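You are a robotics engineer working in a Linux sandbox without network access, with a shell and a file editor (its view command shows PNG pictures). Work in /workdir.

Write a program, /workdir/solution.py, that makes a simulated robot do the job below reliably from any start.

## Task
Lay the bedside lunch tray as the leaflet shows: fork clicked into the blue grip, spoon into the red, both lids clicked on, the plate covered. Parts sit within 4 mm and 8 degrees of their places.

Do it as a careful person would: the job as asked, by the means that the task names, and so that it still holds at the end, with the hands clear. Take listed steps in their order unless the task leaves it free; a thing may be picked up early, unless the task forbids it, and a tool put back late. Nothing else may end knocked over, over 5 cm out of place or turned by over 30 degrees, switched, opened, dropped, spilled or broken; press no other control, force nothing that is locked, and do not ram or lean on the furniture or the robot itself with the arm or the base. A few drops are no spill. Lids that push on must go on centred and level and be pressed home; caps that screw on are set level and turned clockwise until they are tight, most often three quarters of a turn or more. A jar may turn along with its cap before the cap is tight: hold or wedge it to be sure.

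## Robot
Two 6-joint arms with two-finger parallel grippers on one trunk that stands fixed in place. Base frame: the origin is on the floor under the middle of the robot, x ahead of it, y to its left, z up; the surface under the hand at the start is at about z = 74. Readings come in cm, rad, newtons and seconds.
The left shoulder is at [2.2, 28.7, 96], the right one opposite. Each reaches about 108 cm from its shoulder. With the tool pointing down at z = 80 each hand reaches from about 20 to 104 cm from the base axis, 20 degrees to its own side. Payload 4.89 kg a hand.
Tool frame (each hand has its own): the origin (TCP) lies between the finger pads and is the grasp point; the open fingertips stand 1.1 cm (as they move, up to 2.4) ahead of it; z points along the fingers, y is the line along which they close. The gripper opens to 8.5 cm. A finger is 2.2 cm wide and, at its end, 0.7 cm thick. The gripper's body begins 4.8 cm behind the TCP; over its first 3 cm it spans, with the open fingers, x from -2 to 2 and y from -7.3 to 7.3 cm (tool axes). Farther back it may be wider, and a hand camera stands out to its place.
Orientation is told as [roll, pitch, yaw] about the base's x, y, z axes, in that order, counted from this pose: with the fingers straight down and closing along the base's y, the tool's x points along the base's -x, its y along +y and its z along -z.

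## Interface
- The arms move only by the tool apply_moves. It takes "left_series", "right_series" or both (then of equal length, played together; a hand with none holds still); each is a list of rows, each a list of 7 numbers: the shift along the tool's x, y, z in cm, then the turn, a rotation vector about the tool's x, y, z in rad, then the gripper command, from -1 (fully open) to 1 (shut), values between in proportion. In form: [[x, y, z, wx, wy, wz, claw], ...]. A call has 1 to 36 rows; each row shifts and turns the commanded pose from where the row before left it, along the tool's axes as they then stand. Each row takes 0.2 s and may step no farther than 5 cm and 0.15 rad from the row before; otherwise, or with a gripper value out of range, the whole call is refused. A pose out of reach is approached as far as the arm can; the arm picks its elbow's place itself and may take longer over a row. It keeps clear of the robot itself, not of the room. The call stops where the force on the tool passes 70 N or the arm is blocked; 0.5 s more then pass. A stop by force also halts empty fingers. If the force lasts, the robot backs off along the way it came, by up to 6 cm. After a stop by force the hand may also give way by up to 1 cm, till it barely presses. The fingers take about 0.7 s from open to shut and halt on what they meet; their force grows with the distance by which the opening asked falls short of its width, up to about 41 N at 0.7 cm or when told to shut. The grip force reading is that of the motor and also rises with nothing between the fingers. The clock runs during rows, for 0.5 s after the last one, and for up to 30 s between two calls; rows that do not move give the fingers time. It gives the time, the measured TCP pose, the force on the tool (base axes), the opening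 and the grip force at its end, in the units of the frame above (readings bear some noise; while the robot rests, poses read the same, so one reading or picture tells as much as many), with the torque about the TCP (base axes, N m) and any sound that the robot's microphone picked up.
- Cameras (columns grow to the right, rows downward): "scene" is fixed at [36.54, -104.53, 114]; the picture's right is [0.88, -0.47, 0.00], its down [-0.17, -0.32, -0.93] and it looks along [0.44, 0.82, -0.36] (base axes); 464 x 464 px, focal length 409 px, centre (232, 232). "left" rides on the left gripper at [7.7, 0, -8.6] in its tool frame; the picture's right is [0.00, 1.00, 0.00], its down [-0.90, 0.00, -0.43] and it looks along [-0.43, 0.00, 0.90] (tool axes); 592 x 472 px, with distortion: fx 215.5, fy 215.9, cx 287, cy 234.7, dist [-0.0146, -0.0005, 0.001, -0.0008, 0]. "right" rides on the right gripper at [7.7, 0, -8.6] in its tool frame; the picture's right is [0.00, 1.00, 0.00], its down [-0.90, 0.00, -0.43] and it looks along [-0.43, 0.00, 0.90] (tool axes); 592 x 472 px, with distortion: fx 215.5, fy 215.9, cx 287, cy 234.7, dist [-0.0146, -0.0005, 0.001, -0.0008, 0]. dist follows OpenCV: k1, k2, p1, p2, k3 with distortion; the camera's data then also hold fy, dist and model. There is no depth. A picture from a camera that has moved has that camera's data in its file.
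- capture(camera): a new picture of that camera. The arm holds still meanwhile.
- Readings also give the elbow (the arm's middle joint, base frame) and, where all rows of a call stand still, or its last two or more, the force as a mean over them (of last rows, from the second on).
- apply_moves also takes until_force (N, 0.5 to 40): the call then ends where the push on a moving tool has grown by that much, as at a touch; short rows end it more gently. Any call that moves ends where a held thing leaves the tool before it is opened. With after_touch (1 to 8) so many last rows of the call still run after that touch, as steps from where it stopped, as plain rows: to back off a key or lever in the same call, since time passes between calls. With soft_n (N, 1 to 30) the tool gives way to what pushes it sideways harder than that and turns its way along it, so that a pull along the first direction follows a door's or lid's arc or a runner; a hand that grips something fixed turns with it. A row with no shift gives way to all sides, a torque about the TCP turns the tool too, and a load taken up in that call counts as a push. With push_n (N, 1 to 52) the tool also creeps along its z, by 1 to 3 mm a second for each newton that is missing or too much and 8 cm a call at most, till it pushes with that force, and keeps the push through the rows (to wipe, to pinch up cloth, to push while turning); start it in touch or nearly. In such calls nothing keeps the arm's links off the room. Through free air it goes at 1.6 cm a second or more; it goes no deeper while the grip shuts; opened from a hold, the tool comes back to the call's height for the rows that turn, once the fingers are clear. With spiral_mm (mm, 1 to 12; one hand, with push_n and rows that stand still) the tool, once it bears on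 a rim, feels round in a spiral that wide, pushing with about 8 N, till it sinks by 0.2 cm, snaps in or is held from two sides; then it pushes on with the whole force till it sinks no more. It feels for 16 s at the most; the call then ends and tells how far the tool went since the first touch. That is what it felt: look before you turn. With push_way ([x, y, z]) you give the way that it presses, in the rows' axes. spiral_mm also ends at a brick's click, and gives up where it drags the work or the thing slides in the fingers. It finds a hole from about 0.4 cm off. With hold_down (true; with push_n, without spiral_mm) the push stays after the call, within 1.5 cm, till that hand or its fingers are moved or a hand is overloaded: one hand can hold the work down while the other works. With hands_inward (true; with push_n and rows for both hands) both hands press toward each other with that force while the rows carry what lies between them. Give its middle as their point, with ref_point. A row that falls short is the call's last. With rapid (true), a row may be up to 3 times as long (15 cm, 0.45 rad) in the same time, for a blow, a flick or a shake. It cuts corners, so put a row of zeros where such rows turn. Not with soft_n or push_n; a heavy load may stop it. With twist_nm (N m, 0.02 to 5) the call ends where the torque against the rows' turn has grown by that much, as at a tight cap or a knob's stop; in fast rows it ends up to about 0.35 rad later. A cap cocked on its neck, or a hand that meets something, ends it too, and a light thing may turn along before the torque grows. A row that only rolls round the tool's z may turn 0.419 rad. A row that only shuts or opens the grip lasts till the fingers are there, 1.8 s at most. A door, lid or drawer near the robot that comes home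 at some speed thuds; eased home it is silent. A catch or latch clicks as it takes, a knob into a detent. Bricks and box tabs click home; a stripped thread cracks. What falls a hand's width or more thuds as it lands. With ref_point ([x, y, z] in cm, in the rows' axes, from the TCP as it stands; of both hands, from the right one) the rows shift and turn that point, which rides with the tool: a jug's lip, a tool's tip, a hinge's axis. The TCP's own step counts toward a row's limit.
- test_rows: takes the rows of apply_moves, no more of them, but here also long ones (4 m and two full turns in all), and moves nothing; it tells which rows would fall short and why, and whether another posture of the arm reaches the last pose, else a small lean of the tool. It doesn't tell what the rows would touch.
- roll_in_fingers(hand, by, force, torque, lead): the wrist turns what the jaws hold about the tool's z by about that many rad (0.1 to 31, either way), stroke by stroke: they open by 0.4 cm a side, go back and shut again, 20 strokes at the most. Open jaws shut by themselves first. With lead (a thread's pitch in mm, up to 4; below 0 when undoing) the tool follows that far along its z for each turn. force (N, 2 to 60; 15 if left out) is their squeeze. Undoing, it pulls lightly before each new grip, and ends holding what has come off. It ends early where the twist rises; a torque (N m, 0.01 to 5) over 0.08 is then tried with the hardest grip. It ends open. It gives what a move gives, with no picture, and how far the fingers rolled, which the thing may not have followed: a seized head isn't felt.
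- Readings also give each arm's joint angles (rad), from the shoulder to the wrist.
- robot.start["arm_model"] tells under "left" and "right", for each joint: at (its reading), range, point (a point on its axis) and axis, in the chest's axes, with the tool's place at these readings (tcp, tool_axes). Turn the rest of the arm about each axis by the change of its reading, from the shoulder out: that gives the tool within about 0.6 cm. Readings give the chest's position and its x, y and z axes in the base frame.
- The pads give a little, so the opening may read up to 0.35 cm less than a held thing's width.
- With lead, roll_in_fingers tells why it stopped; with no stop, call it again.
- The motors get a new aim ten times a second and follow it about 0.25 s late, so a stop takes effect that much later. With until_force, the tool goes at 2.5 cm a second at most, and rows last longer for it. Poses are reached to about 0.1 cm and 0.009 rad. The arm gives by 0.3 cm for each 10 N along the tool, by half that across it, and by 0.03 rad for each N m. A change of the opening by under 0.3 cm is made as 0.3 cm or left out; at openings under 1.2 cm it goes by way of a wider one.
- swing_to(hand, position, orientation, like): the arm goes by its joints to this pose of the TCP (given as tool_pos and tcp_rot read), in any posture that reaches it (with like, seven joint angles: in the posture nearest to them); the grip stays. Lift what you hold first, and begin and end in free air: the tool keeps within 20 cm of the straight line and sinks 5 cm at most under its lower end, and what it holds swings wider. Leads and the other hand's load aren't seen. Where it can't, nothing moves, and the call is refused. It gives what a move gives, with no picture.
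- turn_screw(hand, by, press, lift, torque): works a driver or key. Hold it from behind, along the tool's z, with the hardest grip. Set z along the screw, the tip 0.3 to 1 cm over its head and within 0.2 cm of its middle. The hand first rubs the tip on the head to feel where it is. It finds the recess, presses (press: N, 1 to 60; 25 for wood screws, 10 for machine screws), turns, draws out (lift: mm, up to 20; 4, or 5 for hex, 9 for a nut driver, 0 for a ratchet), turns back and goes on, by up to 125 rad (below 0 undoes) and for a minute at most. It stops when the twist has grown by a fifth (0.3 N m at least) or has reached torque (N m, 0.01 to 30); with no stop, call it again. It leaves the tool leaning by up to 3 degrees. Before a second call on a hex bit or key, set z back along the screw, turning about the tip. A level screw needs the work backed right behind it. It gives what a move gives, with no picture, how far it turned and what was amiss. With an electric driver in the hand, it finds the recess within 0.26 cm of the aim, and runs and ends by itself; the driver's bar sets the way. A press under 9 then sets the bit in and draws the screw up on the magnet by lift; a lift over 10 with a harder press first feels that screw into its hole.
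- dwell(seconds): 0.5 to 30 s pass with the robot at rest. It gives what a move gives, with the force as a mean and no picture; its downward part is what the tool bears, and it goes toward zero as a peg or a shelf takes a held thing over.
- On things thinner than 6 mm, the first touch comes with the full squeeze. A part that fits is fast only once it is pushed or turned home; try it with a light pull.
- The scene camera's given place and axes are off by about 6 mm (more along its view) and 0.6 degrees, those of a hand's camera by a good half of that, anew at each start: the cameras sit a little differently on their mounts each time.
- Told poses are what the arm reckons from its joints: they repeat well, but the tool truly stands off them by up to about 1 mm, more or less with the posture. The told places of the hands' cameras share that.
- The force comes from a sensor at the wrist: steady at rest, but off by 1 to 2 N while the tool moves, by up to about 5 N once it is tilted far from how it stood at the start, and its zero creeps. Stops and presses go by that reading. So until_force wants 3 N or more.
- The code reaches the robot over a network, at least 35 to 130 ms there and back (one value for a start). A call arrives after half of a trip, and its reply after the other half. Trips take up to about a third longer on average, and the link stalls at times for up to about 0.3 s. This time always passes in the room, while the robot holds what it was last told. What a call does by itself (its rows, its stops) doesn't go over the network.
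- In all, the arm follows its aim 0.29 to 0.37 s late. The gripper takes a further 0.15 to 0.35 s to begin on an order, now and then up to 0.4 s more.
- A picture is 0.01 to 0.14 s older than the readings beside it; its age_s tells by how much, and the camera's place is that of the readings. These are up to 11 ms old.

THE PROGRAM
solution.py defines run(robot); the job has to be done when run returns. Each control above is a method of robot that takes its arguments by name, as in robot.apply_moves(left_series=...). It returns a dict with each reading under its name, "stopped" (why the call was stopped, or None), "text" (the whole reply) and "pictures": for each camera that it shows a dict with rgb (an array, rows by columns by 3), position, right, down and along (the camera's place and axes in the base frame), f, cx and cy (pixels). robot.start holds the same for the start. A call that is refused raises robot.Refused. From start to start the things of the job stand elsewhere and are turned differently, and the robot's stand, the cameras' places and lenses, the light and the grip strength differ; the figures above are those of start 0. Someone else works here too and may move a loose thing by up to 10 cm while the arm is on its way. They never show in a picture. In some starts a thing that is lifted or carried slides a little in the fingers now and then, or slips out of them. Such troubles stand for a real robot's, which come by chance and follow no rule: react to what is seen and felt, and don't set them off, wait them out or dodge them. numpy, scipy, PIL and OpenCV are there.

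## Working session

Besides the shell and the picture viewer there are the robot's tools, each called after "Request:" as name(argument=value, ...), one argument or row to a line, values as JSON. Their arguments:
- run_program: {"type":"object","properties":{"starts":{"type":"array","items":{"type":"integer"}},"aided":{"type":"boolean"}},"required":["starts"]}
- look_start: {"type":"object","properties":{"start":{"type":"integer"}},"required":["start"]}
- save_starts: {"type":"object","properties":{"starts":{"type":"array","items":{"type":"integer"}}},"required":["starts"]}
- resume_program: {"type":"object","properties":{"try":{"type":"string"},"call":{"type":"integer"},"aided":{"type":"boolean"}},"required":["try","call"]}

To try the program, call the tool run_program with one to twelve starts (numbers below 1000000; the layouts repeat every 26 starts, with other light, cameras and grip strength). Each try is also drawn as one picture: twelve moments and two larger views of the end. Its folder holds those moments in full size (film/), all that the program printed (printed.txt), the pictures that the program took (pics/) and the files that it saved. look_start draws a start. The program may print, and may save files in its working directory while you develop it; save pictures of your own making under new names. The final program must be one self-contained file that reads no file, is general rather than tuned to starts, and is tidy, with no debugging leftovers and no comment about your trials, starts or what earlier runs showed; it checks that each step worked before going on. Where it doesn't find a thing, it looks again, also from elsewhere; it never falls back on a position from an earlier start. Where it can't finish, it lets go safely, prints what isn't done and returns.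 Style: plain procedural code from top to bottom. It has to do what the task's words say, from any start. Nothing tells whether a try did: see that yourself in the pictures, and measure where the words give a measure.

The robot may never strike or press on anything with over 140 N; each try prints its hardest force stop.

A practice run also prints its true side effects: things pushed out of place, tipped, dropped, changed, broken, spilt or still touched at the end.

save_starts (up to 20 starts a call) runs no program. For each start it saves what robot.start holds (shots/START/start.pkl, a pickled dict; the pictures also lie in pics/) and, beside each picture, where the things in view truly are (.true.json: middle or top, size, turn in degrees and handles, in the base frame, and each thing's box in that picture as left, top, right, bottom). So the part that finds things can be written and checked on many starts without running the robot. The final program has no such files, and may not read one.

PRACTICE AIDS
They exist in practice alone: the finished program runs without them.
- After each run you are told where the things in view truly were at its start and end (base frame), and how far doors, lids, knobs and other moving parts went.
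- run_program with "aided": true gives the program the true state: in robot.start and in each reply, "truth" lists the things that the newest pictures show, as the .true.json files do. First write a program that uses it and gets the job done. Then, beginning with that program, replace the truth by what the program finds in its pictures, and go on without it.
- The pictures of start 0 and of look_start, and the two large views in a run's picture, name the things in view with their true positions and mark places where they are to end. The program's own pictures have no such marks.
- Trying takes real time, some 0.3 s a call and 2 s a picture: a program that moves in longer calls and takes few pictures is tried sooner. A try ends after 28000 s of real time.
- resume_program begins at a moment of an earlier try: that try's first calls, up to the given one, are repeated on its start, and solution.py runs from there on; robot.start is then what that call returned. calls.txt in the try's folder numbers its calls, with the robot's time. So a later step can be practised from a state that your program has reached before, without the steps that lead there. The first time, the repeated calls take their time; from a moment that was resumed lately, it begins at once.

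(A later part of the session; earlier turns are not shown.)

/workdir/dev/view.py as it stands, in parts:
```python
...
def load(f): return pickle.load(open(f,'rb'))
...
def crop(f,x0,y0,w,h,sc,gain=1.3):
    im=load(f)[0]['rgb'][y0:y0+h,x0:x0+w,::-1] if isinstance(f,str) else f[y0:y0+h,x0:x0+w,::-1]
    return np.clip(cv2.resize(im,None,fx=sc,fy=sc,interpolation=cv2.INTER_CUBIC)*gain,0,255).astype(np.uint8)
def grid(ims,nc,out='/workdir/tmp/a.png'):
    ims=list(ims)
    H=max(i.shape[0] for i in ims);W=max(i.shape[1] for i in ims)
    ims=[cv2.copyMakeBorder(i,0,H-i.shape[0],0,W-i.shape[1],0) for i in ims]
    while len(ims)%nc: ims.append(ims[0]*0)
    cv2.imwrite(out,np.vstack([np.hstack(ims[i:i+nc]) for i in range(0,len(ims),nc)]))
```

```bash
cd /workdir; cat src/d_see.py; cat dev/lib.py dev/tw.py dev/t_cal.py dev/t_find.py; cat tmp/survey.py
```

```text
# ------------------------------------------------------------------ vision

def chain(*corners):
    return np.array(corners, float)


def mirrored(z, *half):
    """A closed flat outline from its right half."""
    points = np.array([(x, y, z) for x, y in half], float)
    return np.r_[points, points[::-1] * [-1, 1, 1], points[:1]]


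def around(radius, z, x=0.0, y=0.0):
    return ring(radius, z, x, y)[:48:8]


# Edges that show from any side above, besides a thing's silhouette.
LINES = {
    "tray": [chain((20 * s, -11.5, 1.6), (20 * s, 11.5, 1.6)) for s in (1, -1)]
    + [chain((-17.5, 14, 1.6), (17.5, 14, 1.6)), chain((-17.5, -14, 1.6), (-3, -14, 1.6)),
       chain((12, -14, 1.6), (17.5, -14, 1.6))],
    "leaflet": [place(LEAN, chain((-21, 0, 29.7), (-21, 0, 0), (21, 0, 0), (21, 0, 29.7), (-21, 0, 29.7)))],
    "blue grip": [ring(1.4, 10), ring(0.62, 10)],
    "red grip": [ring(1.4, 10), ring(0.62, 10)],
    "fork": [mirrored(0.2, (0.52, -6.6), (0.52, 1.5), (1.27, 2.9), (1.27, 4.0))]
    + [chain((x + s, 4.2, 0.3), (x + s, 7.2, 0.6)) for x in (-1.08, -0.36, 0.36, 1.08) for s in (-0.12, 0.12)],
    "spoon": [chain((0.52, 1.3, 0.2), (0.52, -6.6, 0.2), (-0.52, -6.6, 0.2), (-0.52, 1.3, 0.2)),
              ring(1.68, 0.3) * [1, 1.55, 1] + [0, 4.0, 0]],
    "pot": [ring(2.6, 4.4)],
    "cup": [ring(2.0, 3.0), ring(1.72, 3.0)],
    "card": [chain((-3, 0, 1.3), (-3, 0, 5), (3, 0, 5), (3, 0, 1.3))],
    "plate": [ring(8.3, 3.2)] + [ring(2.1, 1.6, x, y) for x, y in ((3.0, 1.1), (-2.45, 2.05), (-0.55, -3.15))],
    "cover": [ring(8.8, 0.7)],
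    "bowl": [ring(4.2, 4.7), ring(3.77, 4.7)],
    "bowl lid": [ring(4.55, 0.7)],
    "holder": [ring(2.9, 5.0), ring(2.55, 5.0)]
    + [chain((3.1 * s, y, 4.5), (5.6 * s, y, 4.5)) for s in (1, -1) for y in (-0.4, 0.4)],
    "beaker": [ring(2.45, 9.2), ring(2.1, 9.2)],
    "spout lid": [ring(2.8, 0.8), ring(0.7, 3.4, y=-1.4)],
}
RIDGES = [ring(radius, 1.2, x, y) for x, y, radius in RINGS.values()]

# Hue and its leeway in degrees, least and most saturation.
COLOURS = {"red": (-1, 9, 0.55, 1), "maroon": (-10, 20, 0.17, 0.6), "orange": (29, 8, 0.42, 1),
           "yellow": (52, 10, 0.4, 1), "green": (72, 17, 0.3, 1), "blue": (223, 10, 0.47, 1),
           "tan": (32, 7, 0.2, 0.42), "brown": (26, 6, 0.35, 0.65), "pale": (0, 180, 0, 0.27)}
SPINE = chain(*((0, 0, z) for z in (1, 3, 5, 7, 9)))

# Points of each thing that show a known colour.
SPOTS = {
    "tray": {"tan": block((-17, 17), (-11, 11), (FLOOR, FLOOR))[::71]},
    "leaflet": {"pale": place(LEAN, block((-20, 20), (0, 0), (1, 28))[::211])},
    "blue grip": {"blue": SPINE},
    "red grip": {"red": SPINE},
    "fork": {"pale": chain(*((0, y, 0.2) for y in (-5, -3, -1, 1, 3)))},
    "spoon": {"pale": chain(*((0, y, 0.2) for y in (-5, -3, -1, 1, 3)))},
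    "pot": {"orange": around(1.6, 3.2)},
    "cup": {"pale": around(1.2, 2.0)},
    "card": {"yellow": chain(*((x, 0, z) for x in (-2.3, 0, 2.3) for z in (2, 4.5)))},
    "plate": {"red": around(7.2, 2.0), "green": around(1, 2, 3.0, 1.1), "orange": around(1, 2, -2.45, 2.05)},
    "cover": {"maroon": np.r_[around(7.5, 1.8), around(3.5, 2.5)]},
    "bowl": {"green": around(1.4, 3.3), "pale": around(4.0, 4.7)},
    "bowl lid": {"maroon": around(3.4, 1.0)},
    "holder": {"blue": np.r_[around(2.0, 3.5), [(x, 0, 4.4) for x in (-5.3, -4, 4, 5.3)]]},
    "beaker": {"pale": SPINE},
    "spout lid": {"blue": around(2.0, 1.0)},
}


def photograph(hand):
    """Take a picture with a hand's camera and prepare it for matching."""
    picture = STATE["robot"].capture(camera=hand)["pictures"][hand]
    told = pose(*picture["position"])
    told[:3, :3] = np.c_[picture["right"], picture["down"], picture["along"]]
    rgb = picture["rgb"].astype(np.float32)
    red, green, blue = cv2.split(rgb)
    tone = cv2.merge([(red + green + blue) / 3, red - blue, 1.2 * green - 0.6 * (red + blue)])
    smooth = cv2.GaussianBlur(tone, (0, 0), 0.8)
    dx, dy = (cv2.Sobel(smooth, -1, a, 1 - a, scale=0.125) / (smooth[..., :1] + 40) for a in (1, 0))
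    power = (dx * dx + dy * dy).sum(2)
    noise = float(np.sqrt(np.median(power)))
    grain = np.dstack([(dx * dx - dy * dy).sum(2), 2 * (dx * dy).sum(2)]) / (power + (2 * noise + 0.01) ** 2)[..., None]
    nominal = tool(hand) @ CAMERA
    return {"hand": hand, "tool": tool(hand), "width": opening(hand),
            "camera": nominal @ twist(untwist(inv(nominal) @ told) / 2),
            "focal": np.array([picture["f"], picture["fy"]]), "middle": np.array([picture["cx"], picture["cy"]]),
            "lens": picture["dist"], "tone": tone, "grain": grain, "noise": noise,
            "hsv": cv2.cvtColor(cv2.GaussianBlur(rgb, (0, 0), 1) / 255, cv2.COLOR_RGB2HSV)}


def camera_of(view):
    return view["camera"] @ STATE["mount"][view["hand"]]


def project(view, points, camera=None):
    """Pixels of base-frame points; points behind or far beside the camera fall outside the picture."""
    camera = camera_of(view) if camera is None else camera
    local = (points - camera[:3, 3]) @ camera[:3, :3]
    depth = np.maximum(local[..., 2], 0.05)
    x, y = local[..., 0] / depth, local[..., 1] / depth
    k1, k2, p1, p2, k3 = view["lens"]
    square = np.minimum(x * x + y * y, 5)
    gain = 1 + square * (k1 + square * (k2 + square * k3)) + 2 * np.clip(p1 * y + p2 * x, -0.1, 0.1)
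    return np.stack([x * gain + p2 * square, y * gain + p1 * square], -1) * view["focal"] + view["middle"]


def lookup(image, pixels):
    """Values of an image at pixels; its border stands for all that lies outside."""
    columns = np.clip(pixels[..., 0] + 0.5, 0, image.shape[1] - 1).astype(int)
    return image[np.clip(pixels[..., 1] + 0.5, 0, image.shape[0] - 1).astype(int), columns]


def screen(view, name):
    """For each pixel, the height below which a point of this thing may be hidden there."""
    held = [part for part, _ in HELD.values()]
    pieces = [(place(view["tool"], piece), np.inf) for piece in hand_pieces(view["width"])[:5]]
    pieces += [(piece, piece[:, 2].max() - 0.8) for other, frame in WORLD.items()
               if other not in (name, "tray", "rest", "stand") and name not in held
               for piece in (place(frame, piece) for piece in SOLIDS[other])]
    camera = camera_of(view)
    image = np.zeros(view["tone"].shape[:2], np.float32)
    for piece, top in sorted(pieces, key=lambda pair: pair[1]):
        piece = piece[(piece - camera[:3, 3]) @ camera[:3, 2] > 0.5]
        if len(piece):
            hull = cv2.convexHull(np.round(project(view, piece)).astype(np.int32))
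            cv2.fillConvexPoly(image, hull, float(min(top, 1e3)))
    image[[0, -1]] = image[:, [0, -1]] = image[380:] = 1e3
    return cv2.dilate(image, np.ones((5, 5)))


def sample(lines, spacing):
    """Evenly spaced points on polylines, and a second point just ahead of each."""
    pairs = []
    for line in lines:
        marks = np.r_[0, np.cumsum(norm(np.diff(line, axis=0), axis=1))]
        count = max(2, int(marks[-1] / spacing))
        at = (np.arange(count) + 0.5) * marks[-1] / count + np.array([[0], [0.01]])
        pairs.append(np.stack([np.interp(at, marks, line[:, axis]) for axis in range(3)], -1))
    return np.concatenate(pairs, 1)


def spacing_for(name, count):
    return sum(norm(np.diff(line, axis=0), axis=1).sum() for line in LINES[name]) / count


def outline(name, frame, view):
    """The edges of a thing as this view should show them, as polylines in its own frame."""
    if name in ("tray", "leaflet", "fork", "spoon"):
        return LINES[name]
    lines = [] if name in ("card", "cover", "bowl lid") else LINES[name][name == "spout lid":]
    for piece in SOLIDS[name][:1 if name == "holder" else None]:
        hull = cv2.convexHull(project(view, place(frame, piece)).astype(np.float32), returnPoints=False)[:, 0]
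        lines = lines + [piece[np.r_[hull, hull[0]]]]
    return lines


def tint(view, colour):
    """How much each pixel looks like a colour, from 0 to 1."""
    if colour not in view:
        hue, leeway, least, most = COLOURS[colour]
        off = np.abs((view["hsv"][..., 0] - hue + 180) % 360 - 180) - leeway
        saturation = view["hsv"][..., 1]
        view[colour] = np.clip(1 - np.maximum(off / 8, np.maximum(least - saturation, saturation - most) / 0.12), 0, 1)
    return view[colour]


def colour_score(name, views, screens, frame, shifts):
    """Share of a thing's spots that show their colour, for each shift of its pose."""
    shares = []
    for colour, spots in SPOTS[name].items():
        points = place(frame, spots) + shifts[:, None]
        total, seen = 0.0, 0.0
        for view, hidden in zip(views, screens):
            pixels = project(view, points)
            free = lookup(hidden, pixels) < points[..., 2]
            total, seen = total + (lookup(tint(view, colour), pixels) * free).sum(1), seen + free.sum(1)
        shares.append((total + 0.3) / (seen + 1))
    return np.mean(shares, 0)


def scan(name, views, screens, frames, radius, step):
    """Shift each of the poses over a grid; give the best separate fits, best first."""
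    line = np.arange(-int(radius / step), int(radius / step) + 1) * step
    shifts = np.stack(np.meshgrid(line, line, [0.0]), -1).reshape(-1, 3)
    model = sample(LINES[name] + (RIDGES if name == "tray" else []), spacing_for(name, 32))
    grains = [cv2.GaussianBlur(view["grain"], (0, 0), np.clip(110 * step / (camera_of(view)[2, 3] - TABLE), 0.5, 5))
              for view in views]
    scores = np.zeros((len(frames), len(shifts)))
    for frame, score in zip(frames, scores):
        colour = colour_score(name, views, screens, frame, shifts)
        keep = colour > max(0.33, 0.6 * colour.max())
        points = place(frame, model)[:, None] + shifts[keep, None]
        total, seen = 0.0, 0.0
        for view, hidden, grain in zip(views, screens, grains):
            pixels, ahead = project(view, points)
            dx, dy = np.moveaxis(ahead - pixels, -1, 0)
            edge = lookup(grain, pixels)
            edge = ((dy * dy - dx * dx) * edge[..., 0] - 2 * dx * dy * edge[..., 1]) / (dx * dx + dy * dy + 1e-12)
            free = lookup(hidden, pixels) < points[0, ..., 2]
            total, seen = total + (edge * free).sum(1), seen + free.sum(1)
        score[keep] = colour[keep] * total / (seen + 12)
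    fits = []
    while len(fits) < 4 and scores.max() > 0:
        which, where = np.unravel_index(scores.argmax(), scores.shape)
        fits.append(pose(*shifts[where]) @ frames[which])
        scores[:, norm(shifts - shifts[where], axis=1) < 1.5] = 0
    return fits


def match(view, hidden, frame, model, window, ridge):
    """Find the picture's edge (or bright ridge) nearest to each model point, across its line.

    Gives the visible points, the pixels found, the normals there, weights and offsets in pixels.
    """
    points = place(frame, model)
    pixels, ahead = project(view, points)
    free = lookup(hidden, pixels) < points[0, :, 2]
    points, pixels, along = points[0, free], pixels[free], (ahead - pixels)[free]
    along /= norm(along, axis=1, keepdims=True) + 1e-12
    across = along[:, ::-1] * [1, -1]
    camera = camera_of(view)
    scale = view["focal"][0] / ((points - camera[:3, 3]) @ camera[:3, 2])
    stretch = np.maximum(scale / 10, 1) if ridge else np.ones(len(points))
    steps = np.arange(-24, 25) * 0.5
    offsets = steps * stretch[:, None]
    grid = (pixels[:, None, None] + offsets[..., None, None] * across[:, None, None]
            + np.arange(-2, 3)[:, None] * along[:, None, None]).astype(np.float32)
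    if len(points) == 0:
        return model[0, free], pixels, across, scale, scale
    profile = cv2.remap(view["tone"], grid.reshape(len(points), -1, 2), None, cv2.INTER_LINEAR)
    profile = profile.reshape(len(points), len(steps), 5, 3).mean(2)
    if ridge:
        strength = -12 * gaussian_filter1d(np.log(profile[..., 0] + 10), 2.6, order=2, mode="nearest")
    else:
        strength = 2 * norm(gaussian_filter1d(profile, 1.5, 1, order=1, mode="nearest"), axis=2)
        strength /= profile[:, 16:33, :1].mean(1) + 40
    left, middle, right = strength[:, :-2], strength[:, 1:-1], strength[:, 2:]
    peaks = (middle > left) & (middle >= right) & (lookup(hidden, grid[:, 1:-1, 2]) < points[:, 2:])
    spots = offsets[:, 1:-1] + 0.25 * stretch[:, None] * (left - right) / np.minimum(left - 2 * middle + right, -1e-9)
    weights = peaks * np.maximum(middle, 0) ** 2 / (middle ** 2 + (1.5 * view["noise"] + 0.012) ** 2)
    reach = np.maximum(window * scale, 1.0)[:, None]
    best = np.arange(len(points)), np.argmax(weights * np.abs(middle) ** 0.3 * np.exp(-0.5 * (spots / reach) ** 2), 1)
    weights = weights[best] * (np.abs(spots[best]) < 3 * reach[:, 0])
    found = np.where(weights > 0, spots[best], 0)
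    return model[0, free], pixels + found[:, None] * across, across, weights, found


def polish(name, views, screens, frame, spread, pivot=None, mount_spread=(0,) * 6, windows=(0.35, 0.2, 0.1, 0.05)):
    """Fit a pose to the edges; give it with the share of its visible edges that were found.

    spread says how far it may be off (shift, turn) along the pivot's axes; mount_spread
    says the same of the cameras, whose mounts are then fitted too.
    """
    pivot = pose(*frame[:3, 3]) if pivot is None else pivot
    spread = np.r_[spread, mount_spread, mount_spread].astype(float)
    free = np.flatnonzero(spread)
    mounts, change = dict(STATE["mount"]), np.zeros(18)

    def changed(values):
        return (pivot @ twist(values[:6]) @ inv(pivot) @ frame,
                {hand: mounts[hand] @ twist(values[6 + 6 * k:12 + 6 * k]) for k, hand in enumerate(SIDE)})

    def misfit(values):
        trial, trial_mounts = changed(values)
        return np.concatenate([
            ((project(view, place(trial, points), view["camera"] @ trial_mounts[view["hand"]]) - found) * across).sum(1)
            for view, (points, found, across, _, _) in matches])

    for window in windows:
        current, STATE["mount"] = changed(change)
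        matches = []
        for view, hidden in zip(views, screens):
            model = sample(outline(name, current, view), spacing_for(name, 90 if name == "tray" else 50))
            matches.append((view, match(view, hidden, current, model, window, False)))
            if name == "tray":
                matches.append((view, match(view, hidden, current, sample(RIDGES, 0.6), window, True)))
        weights = np.concatenate([found[3] for _, found in matches])
        for _ in range(3):
            errors = misfit(change)
            slopes = np.stack([misfit(change + 1e-4 * np.eye(18)[k]) - errors for k in free], 1) / 1e-4
            trust = weights / (1 + (errors / (0.5 + 6 * window)) ** 2)
            change[free] -= np.linalg.solve((slopes.T * trust) @ slopes + np.diag(spread[free] ** -2),
                                            (slopes.T * trust) @ errors + change[free] / spread[free] ** 2)
    current, STATE["mount"] = changed(change)
    return current, (weights * np.exp(-0.5 * misfit(change) ** 2)).sum() / (len(weights) + 10)


TURNS = {"tray": range(0, 360, 4), "leaflet": range(-110, -69, 4), "fork": range(0, 360, 6), "spoon": range(0, 360, 6),
         "card": range(-180, 0, 10), "plate": range(0, 360, 20), "holder": range(0, 180, 10),
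         "spout lid": range(0, 360, 15)}


def standing(name):
    """How far the pose of a thing on its feet may be off."""
    return 0.5, 0.5, 0, 0, 0, 0.15 if name in TURNS else 0


def find(name, views, frames, radius, step):
    """Search round the given poses; give the best pose and a grade from 0 to 1."""
    screens = [screen(view, name) for view in views]
    best, grade = None, 0.0
    for rough in scan(name, views, screens, frames, radius, step):
        turns = [rough @ pose(yaw=yaw) for yaw in ((-4, -2, 0, 2, 4) if name in TURNS else (0,))]
        for closer in scan(name, views, screens, turns, 1.4 * step, step / 3)[:1]:
            frame, edges = polish(name, views, screens, closer, standing(name))
            score = edges * colour_score(name, views, screens, frame, np.zeros((1, 3)))[0]
            if score > grade:
                best, grade = frame, score
    return best, grade

import sys,time,glob,pickle; sys.path[:0]=['/workdir','/workdir/dev']
import tw
exec(compile(''.join(open(f'/workdir/src/{n}.py').read() for n in('a_model','b_plan','c_move','d_see')),'SRC','exec'))
np.set_printoptions(suppress=True,linewidth=200,precision=3)
class Rep:
    def capture(s,camera): return dict(pictures={camera:s.p})
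def reset():
    STATE.clear(); WORLD.clear(); HELD.clear()
    STATE.update(robot=Rep(),claw={},shoulder={h:np.array([6,42.*s,96]) for h,s in SIDE.items()},mount={h:np.eye(4) for h in SIDE})
def view_of(snap):
    p,t,l,h=snap[:4]; STATE['robot'].p=p; STATE['reading']=l; v=photograph(h); v['rgb']=p['rgb']; v['truth']=t; return v
def draw(v,items,scale=2,box=None,gain=1.3,hidden=None):
    im=np.clip(cv2.resize(v['rgb'][:,:,::-1],None,fx=scale,fy=scale,interpolation=cv2.INTER_CUBIC)*gain,0,255).astype(np.uint8); allp=[]
    if hidden is not None: im[cv2.resize(hidden,None,fx=scale,fy=scale,interpolation=0)>900,0]=160
    for n,f in items:
        P=sample(outline(n,f,v)+(RIDGES if n=='tray' else []),spacing_for(n,60))[0]; uv=project(v,place(f,P)); allp.append(uv)
        for x,y in ((uv+.5)*scale-.5).round().astype(int):
            if 0<=x<im.shape[1] and 0<=y<im.shape[0]: cv2.circle(im,(int(x),int(y)),1,(0,255,0),-1)
    if box:
        c=np.clip(np.median(allp[0],0)*scale,box//2,[im.shape[1]-box//2,im.shape[0]-box//2]).astype(int); im=im[c[1]-box//2:c[1]+box//2,c[0]-box//2:c[0]+box//2].copy()
    return im
from view import grid
def wrap(a,p=360): return (a+p/2)%p-p/2
"""truth -> my frames"""
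import numpy as np, pickle, glob
from scipy.spatial.transform import Rotation as Rot
def _p(x,y,z,yaw):
    T=np.eye(4); T[:3,:3]=Rot.from_euler('z',yaw,degrees=True).as_matrix(); T[:3,3]=x,y,z; return T
NAMES={'bedside tray':'tray','lipped plate':'plate','plate cover':'cover','pea soup bowl':'bowl','soup bowl lid':'bowl lid','two-handled holder':'holder','peach dessert pot':'pot','tablet cup':'cup','feeding beaker':'beaker','diet card':'card','spout lid':'spout lid','card stand':'stand','cutlery rest':'rest','short fork':'fork','short spoon':'spoon','leaflet':'leaflet','weighted grip':'grip'}
def world_of(things):
    W={}; grips=[]
    for t in things:
        n=NAMES.get(t['name']); x,y,z=t['centre']; f=t['foot_top_z'][0]
        if n is None: continue
        if n=='grip': grips.append(_p(x,y,f,0))
        elif n=='rest': W[n]=_p(x,y,f,t['yaw']-90)
        elif n=='fork': W[n]=_p(x,y,75.4,t['yaw']+180)@_p(0,-.3,0,0)
        elif n=='spoon': W[n]=_p(x,y,75.4,t['yaw']+180)
        elif n=='leaflet': W[n]=_p(x,y,74,t['yaw'])@_p(0,-9.65,0,0)
        else: W[n]=_p(x,y,f,t['yaw'])
    if len(grips)==2: W['blue grip'],W['red grip']=grips
    if 'card' in W and 'stand' not in W: W['stand']=W['card']@_p(0,0,-.8,0)
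    return W
def snaps(folder): return [pickle.load(open(f,'rb')) for f in sorted(glob.glob(folder+'/snap*.pkl'))]
def layout(folder):
    S=snaps(folder); seen={}
    for s in sorted(S,key=lambda s:-sum(t['name']=='weighted grip' for t in s[1])):
        for t in s[1]: seen.setdefault((t['name'],tuple(t['centre'])),t)
    return world_of(seen.values()),list(seen.values())
from lib import *
for s in map(int,sys.argv[1:]):
    reset(); d=f'/workdir/runs/019_start{s}'; V=[view_of(x) for x in tw.snaps(d)]; W,_=tw.layout(d); t=time.time()
    vs=[V[i] for i in(0,3,7,10)]; sc=[screen(v,'tray') for v in vs]
    f=scan('tray',vs,sc,[pose(70,0,TABLE,y) for y in range(0,360,10)],26,1.3)[0]
    f=scan('tray',vs,sc,[f@pose(yaw=y+k) for y in range(-6,7,2) for k in(0,180)],2,.4)[0]
    e0=(f-W['tray'])[:2,3]; t1=time.time()-t
    sc=[screen(v,'tray') for v in V]
    f,q=polish('tray',V,sc,f,(2,2,0,0,0,.1),mount_spread=(.5,.5,.5,.01,.01,.01),windows=(.8,.6,.4,.25,.15,.1,.05))
    WORLD['tray']=f
    print(s,e0,(f-W['tray'])[:2,3],round(wrap(heading(f)-heading(W['tray'])),1),round(q,2),round(t1,1),round(time.time()-t,1),*[untwist(m) for m in STATE['mount'].values()])
    pickle.dump((STATE['mount'],f),open(d+'/cal.pkl','wb'))
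from lib import *
FOOT={'card':.8,'fork':1.4,'spoon':1.4}
ORDER=['leaflet','plate','cover','holder','bowl','bowl lid','spout lid','blue grip','red grip','pot','card','beaker','cup','fork','spoon']
for s in map(int,sys.argv[1:]):
    reset(); d=f'/workdir/runs/019_start{s}'; V=[view_of(x) for x in tw.snaps(d)]; W,_=tw.layout(d); t=time.time()
    STATE['mount'],WORLD['tray']=pickle.load(open(d+'/cal.pkl','rb')); out=[]
    vs=[V[i] for i in(0,1,2,3,7,8,9,10)]
    for n in ORDER:
        t0=time.time(); best=None,0
        if n=='leaflet': best=find(n,vs,[pose(102,-5,TABLE,y) for y in TURNS[n]],24,1.0)
        elif n in('fork','spoon'):  best=find(n,vs,[pose(62,-46,TABLE+1.4,y) for y in range(140,221,6)],18,0.4)
        else:
            for c in((77,-33),(77,30)):
                r=find(n,vs,[pose(*c,TABLE+FOOT.get(n,0),y) for y in TURNS.get(n,(0,))],36,0.7)
                if r[1]>best[1]: best=r
        f,g=best
        if f is None: out.append(n.upper()+' none'); continue
        WORLD[n]=f
        if n not in W: continue
        T=W[n] if 'grip' not in n else min((W['blue grip'],W['red grip']),key=lambda T:distance(T,f))
        e=distance(T,f); a=wrap(heading(f)-heading(T),180 if n=='holder' else 360) if n in TURNS else 0
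        out.append(f"{n[:2]+n.split()[-1][0]*(' ' in n)} {g:.2f}"+(f" !{e:.2f}" if e>.15 else '')+(f" !{a:.0f}d" if abs(a)>2 else '')+(f" {time.time()-t0:.0f}s" if time.time()-t0>4 else ''))
    print(s,'|'.join(out),round(time.time()-t),flush=True)
import pickle
def snap(h,tag):
    r=STATE['robot'].capture(camera=h); STATE['n']=STATE.get('n',0)+1
    pickle.dump((r['pictures'][h],r.get('truth'),{k:v for k,v in STATE['reading'].items() if k not in('pictures','arm_model')},h),open('snap_%03d_%s.pkl'%(STATE['n'],tag),'wb'))
    for t in r.get('truth',[]):
        if t['name']=='bedside tray': STATE['tray']=t['centre']
def run(robot):
    begin(robot)
    park('left')
    for h,spots in(('right',((60,-42,108,0),(90,-42,106,-12),(86,-12,107,-12),(62,-12,108,0))),('left',((60,38,108,0),(88,34,106,-12),(84,8,107,-12),(62,6,108,0)))):
        for x,y,z,l in spots:
            travel(h,pose(x,y,z,0,l)@DOWN); snap(h,'survey')
        x,y,_=STATE['tray']; s=SIDE[h]
        for away,yaw,lean in((26,60*-s,-20),(24,-110*-s,5),(24,130*-s,-10)):
            T=viewpoint((x,y,TABLE),away,yaw,lean)
            print(h,T[:3,3].round(1),arm(h,T[None])[1:])
            try: travel(h,T); snap(h,'calib'); print(STATE['reading'][h+'_joint angles'],distance(tool(h),T))
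            except RuntimeError as e: print(e)
        park(h)
```

```bash
cd /workdir; ls; ls runs | tail -50 | tr '\n' ' '; ls start0 start0/pics; cat dev/view.py; cat dev/fake.py; cat dev/pr.sh; ls runs/019_start0 runs/019_start0/pics | tr '\n' ' '
```

```text
dev
pics
runs
shots
solution.py
src
start0
tmp
002_start1 004_start0 005_start12 006_start12 007_start12 008_start12 009_start12 010_start12 011_start12 012_start12 013_start12 014_start12 015_start12 016_start12 017_start12 018_start12 019_start0 019_start1 019_start10 019_start11 019_start2 019_start3 019_start4 019_start5 019_start6 019_start7 019_start8 019_start9 start0:
pics

start0/pics:
000_left.json
000_left.png
000_right.json
000_right.png
000_scene.json
000_scene.png
import sys,pickle,cv2,numpy as np,glob
def load(f): return pickle.load(open(f,'rb'))
if __name__=='__main__':
    fs=sys.argv[2:]; sc=float(sys.argv[1])
    ims=[]
    for f in fs:
        im=cv2.imread(f) if f.endswith('png') else load(f)[0]['rgb'][:,:,::-1].copy()
        im=cv2.resize(im,(int(592*sc),int(472*sc)),interpolation=cv2.INTER_CUBIC if sc>1 else cv2.INTER_AREA)
        cv2.putText(im,f.split('/')[-1],(5,15),0,0.5,(0,255,255))
        ims.append(im)
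    nc=min(len(ims),max(1,int(1800/(592*sc))))
    while len(ims)%nc: ims.append(ims[0]*0)
    cv2.imwrite('/workdir/tmp/a.png',np.vstack([np.hstack(ims[i:i+nc]) for i in range(0,len(ims),nc)]))
def crop(f,x0,y0,w,h,sc,gain=1.3):
    im=load(f)[0]['rgb'][y0:y0+h,x0:x0+w,::-1] if isinstance(f,str) else f[y0:y0+h,x0:x0+w,::-1]
    return np.clip(cv2.resize(im,None,fx=sc,fy=sc,interpolation=cv2.INTER_CUBIC)*gain,0,255).astype(np.uint8)
def grid(ims,nc,out='/workdir/tmp/a.png'):
    ims=list(ims)
    H=max(i.shape[0] for i in ims);W=max(i.shape[1] for i in ims)
    ims=[cv2.copyMakeBorder(i,0,H-i.shape[0],0,W-i.shape[1],0) for i in ims]
    while len(ims)%nc: ims.append(ims[0]*0)
    cv2.imwrite(out,np.vstack([np.hstack(ims[i:i+nc]) for i in range(0,len(ims),nc)]))
import pickle,numpy as np
from scipy.spatial.transform import Rotation as Rot
class Fake:
    def __init__(s,start):
        s.start=pickle.load(open(f'/workdir/shots/{start}/start.pkl','rb')); s.r=dict(s.start); s.rows=0; s.calls=0; s.s=start
    def apply_moves(s,**kw):
        s.r=dict(s.r); s.calls+=1
        for h in('left','right'):
            rows=kw.get(h+'_series')
            if not rows: continue
            assert len(rows)<=36
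            R=Rot.from_euler('xyz',s.r[h+'_tcp_rot']).as_matrix()@np.diag([-1.,1,-1]); p=np.array(s.r[h+'_tool_pos'],float)
            for row in rows:
                assert np.linalg.norm(row[:3])<=5 and np.linalg.norm(row[3:6])<=.15,row
                p=p+R@row[:3]; R=R@Rot.from_rotvec(row[3:6]).as_matrix(); s.rows+=1
            s.r[h+'_tool_pos']=p.tolist(); s.r[h+'_tcp_rot']=Rot.from_matrix(R@np.diag([-1.,1,-1])).as_euler('xyz').tolist(); s.r[h+'_grip_width']=4.25*(1-row[6])
        return s.r
    def capture(s,camera):
        from layouts import truth
        return dict(pictures={camera:{}},truth=truth(s.s))
#!/bin/bash
cat $1/printed.txt | sed -e 's/stopped in row \([0-9]*\).*row.s line[^[]*/STOP \1 /' -e "s/'name': //; s/'centre': //; s/'foot_top_z'/z/" | cut -c1-220
runs/019_start0: cal.pkl calls.txt film film.png pics printed.txt snap_001_survey.pkl snap_002_survey.pkl snap_003_survey.pkl snap_004_survey.pkl snap_005_calib.pkl snap_006_calib.pkl snap_007_calib.pkl snap_008_survey.pkl snap_009_survey.pkl snap_010_survey.pkl snap_011_survey.pkl snap_012_calib.pkl snap_013_calib.pkl snap_014_calib.pkl solution.py  runs/019_start0/pics: 000_left.json 000_left.png 000_right.json 000_right.png 000_scene.json 000_scene.png 003_right.json 003_right.png 006_right.json 006_right.png 008_right.json 008_right.png 011_right.json 011_right.png 013_right.json 013_right.png 016_right.json 016_right.png 019_right.json 019_right.png 023_left.json 023_left.png 025_left.json 025_left.png 028_left.json 028_left.png 030_left.json 030_left.png 033_left.json 033_left.png 036_left.json 036_left.png 039_left.json 039_left.png 
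```

View /workdir/start0/pics/000_scene.png

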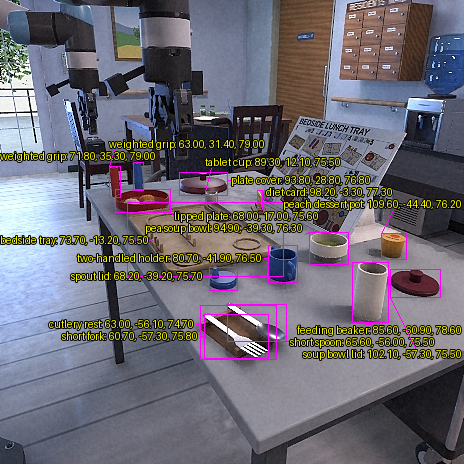

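```bash
cd /workdir; python dev/view.py 0.75 runs/019_start0/snap_00[1-5]* runs/019_start0/snap_008* runs/019_start0/snap_009* runs/019_start0/snap_010*; cat runs/019_start0/calls.txt | head -20; python -c "
import pickle
s=pickle.load(open('runs/019_start0/snap_001_survey.pkl','rb'))
for t in s[1]: print(t)
print(s[2].keys())
"
```

```text
1 3.0 s apply_moves
2 4.5 s apply_moves
3 4.6 s capture
4 7.2 s apply_moves
5 7.4 s capture
6 10.0 s apply_moves
7 10.1 s capture
8 12.6 s apply_moves
9 12.7 s capture
10 15.8 s apply_moves
11 15.9 s capture
12 22.1 s apply_moves
13 22.3 s capture
14 30.3 s apply_moves
15 30.5 s capture
16 35.3 s apply_moves
17 37.4 s apply_moves
18 37.5 s capture
19 40.1 s apply_moves
20 40.3 s capture
{'name': 'bedside tray', 'centre': [73.7, -13.2, 75.5], 'size': [40.0, 28.0, 2.9], 'yaw': -92.0, 'tilt': 0, 'foot_top_z': [74.0, 76.9]}
{'name': 'lipped plate', 'centre': [68.0, 17.0, 75.6], 'size': [16.6, 16.6, 3.2], 'yaw': -90.0, 'tilt': 0, 'foot_top_z': [74.0, 77.2]}
{'name': 'pea soup bowl', 'centre': [94.9, -39.3, 76.3], 'size': [8.4, 8.4, 4.7], 'yaw': -8.0, 'tilt': 0, 'foot_top_z': [74.0, 78.7]}
{'name': 'two-handled holder', 'centre': [80.7, -41.9, 76.5], 'size': [12.3, 5.8, 5.0], 'yaw': -101.0, 'tilt': 0, 'foot_top_z': [74.0, 79.0]}
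{'name': 'peach dessert pot', 'centre': [109.6, -44.4, 76.2], 'size': [5.2, 5.2, 4.4], 'yaw': -67.0, 'tilt': 0, 'foot_top_z': [74.0, 78.4]}
{'name': 'tablet cup', 'centre': [89.3, 12.1, 75.5], 'size': [4.0, 4.0, 3.0], 'yaw': 108.0, 'tilt': 0, 'foot_top_z': [74.0, 77.0]}
{'name': 'plate cover', 'centre': [93.8, 28.8, 76.8], 'size': [17.6, 17.6, 5.5], 'yaw': 51.0, 'tilt': 0, 'foot_top_z': [74.0, 79.5]}
{'name': 'feeding beaker', 'centre': [85.6, -60.9, 78.6], 'size': [4.9, 4.9, 9.2], 'yaw': 171.0, 'tilt': 0, 'foot_top_z': [74.0, 83.2]}
{'name': 'diet card', 'centre': [98.2, -3.3, 77.3], 'size': [6.0, 0.4, 5.0], 'yaw': -111.0, 'tilt': 0, 'foot_top_z': [74.8, 79.8]}
{'name': 'weighted grip', 'centre': [71.8, 35.3, 79.0], 'size': [2.8, 2.8, 10.0], 'yaw': 36.0, 'tilt': 0, 'foot_top_z': [74.0, 84.0]}
{'name': 'weighted grip', 'centre': [63.0, 31.4, 79.0], 'size': [2.8, 2.8, 10.0], 'yaw': 16.0, 'tilt': 0, 'foot_top_z': [74.0, 84.0]}
{'name': 'short fork', 'centre': [60.7, -57.3, 75.8], 'size': [2.5, 0.7, 13.8], 'yaw': 12.0, 'tilt': 90, 'foot_top_z': [75.4, 76.1]}
{'name': 'short spoon', 'centre': [65.6, -56.0, 75.5], 'size': [3.4, 0.6, 13.2], 'yaw': 12.0, 'tilt': 90, 'foot_top_z': [75.2, 75.8]}
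{'name': 'soup bowl lid', 'centre': [102.1, -57.3, 75.5], 'size': [9.1, 9.1, 3.0], 'yaw': -160.0, 'tilt': 0, 'foot_top_z': [74.0, 77.0]}
{'name': 'spout lid', 'centre': [68.2, -39.2, 75.7], 'size': [5.6, 5.6, 3.4], 'yaw': -118.0, 'tilt': 0, 'foot_top_z': [74.0, 77.4]}
{'name': 'cutlery rest', 'centre': [63.0, -56.1, 74.7], 'size': [10.7, 8.4, 1.5], 'yaw': -78.0, 'tilt': 0, 'foot_top_z': [74.0, 75.4]}
dict_keys(['stopped', 'text', 't', 'left_tool_pos', 'left_tcp_rot', 'left_wrist_force', 'left_torque', 'left_grip_width', 'left_grip_force', 'left_joint angles', 'left_elbow', 'right_tool_pos', 'right_tcp_rot', 'right_wrist_force', 'right_torque', 'right_grip_width', 'right_grip_force', 'right_joint angles', 'right_elbow', "right joints allow a turn about the tool's z of", 'chest position', 'chest axes', 'truth'])
```

View /workdir/tmp/a.png

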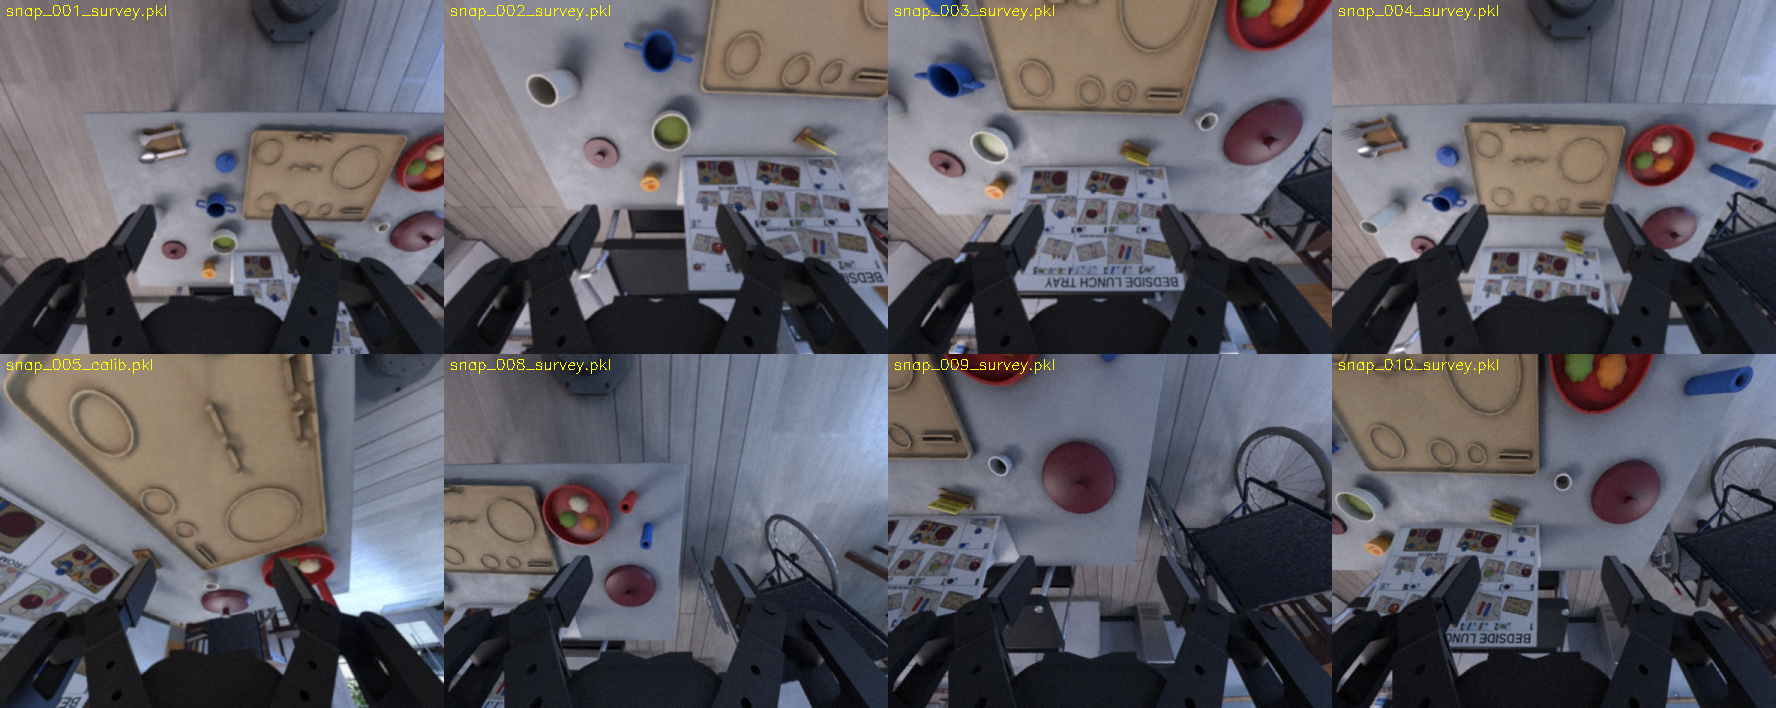

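```bash
cd /workdir; ls runs/006_start12 runs/009_start12 runs/017_start12 | grep -v -E 'film|pics|txt|py$' | tr '\n' ' '; echo; ls runs/013_start12 | grep pkl | tr '\n' ' '; python - <<'E'
import sys; sys.path[:0]=['dev']
from view import *
import glob
f=sorted(glob.glob('runs/009_start12/*.pkl'))
grid([crop(x,96,30,400,330,1.4) for x in f[:6]],3)
E
```

```text
runs/006_start12: snap_001_tray.pkl snap_002_tray.pkl snap_003_cradle.pkl snap_004_cradle.pkl snap_005_cradle.pkl snap_006_cradle.pkl snap_007_slot.pkl snap_008_rings.pkl snap_009_cutlery.pkl snap_010_cutlery.pkl snap_011_spout.pkl snap_012_holder.pkl snap_013_beaker.pkl snap_014_bowl.pkl snap_015_cup.pkl snap_016_pot.pkl snap_017_pot.pkl snap_018_bowl.pkl snap_019_grip.pkl snap_020_grip.pkl snap_021_plate.pkl snap_022_cover.pkl snap_023_card.pkl snap_024_card.pkl snap_025_plate.pkl snap_026_cover.pkl  runs/009_start12: snap_001_pre.pkl snap_002_held.pkl snap_003_above.pkl snap_004_in.pkl snap_005_after.pkl snap_006_pre.pkl snap_007_held.pkl snap_008_above.pkl snap_009_in.pkl snap_010_after.pkl  runs/017_start12: snap_001_sp.pkl snap_002_sp.pkl 
snap_001_pre.pkl snap_002_held.pkl snap_003_above.pkl snap_004_down.pkl snap_005_after.pkl snap_006_pre.pkl snap_007_held.pkl snap_008_above.pkl snap_009_down.pkl snap_010_after.pkl snap_011_pre.pkl snap_012_held.pkl snap_013_above.pkl snap_014_down.pkl snap_015_after.pkl snap_016_pre.pkl snap_017_held.pkl snap_018_above.pkl snap_019_down.pkl snap_020_after.pkl snap_021_pre.pkl snap_022_held.pkl snap_023_above.pkl snap_024_down.pkl snap_025_after.pkl snap_026_pre.pkl snap_027_held.pkl snap_028_above.pkl snap_029_down.pkl snap_030_after.pkl snap_031_pre.pkl snap_032_held.pkl snap_033_above.pkl snap_034_down.pkl snap_035_pressed.pkl snap_036_after.pkl snap_037_pre.pkl snap_038_held.pkl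 snap_039_above.pkl snap_040_down.pkl snap_041_after.pkl snap_042_pre.pkl snap_043_held.pkl snap_044_above.pkl snap_045_down.pkl snap_046_after.pkl snap_047_pre.pkl snap_048_held.pkl snap_049_above.pkl snap_050_down.pkl snap_051_pressed.pkl snap_052_after.pkl 
```

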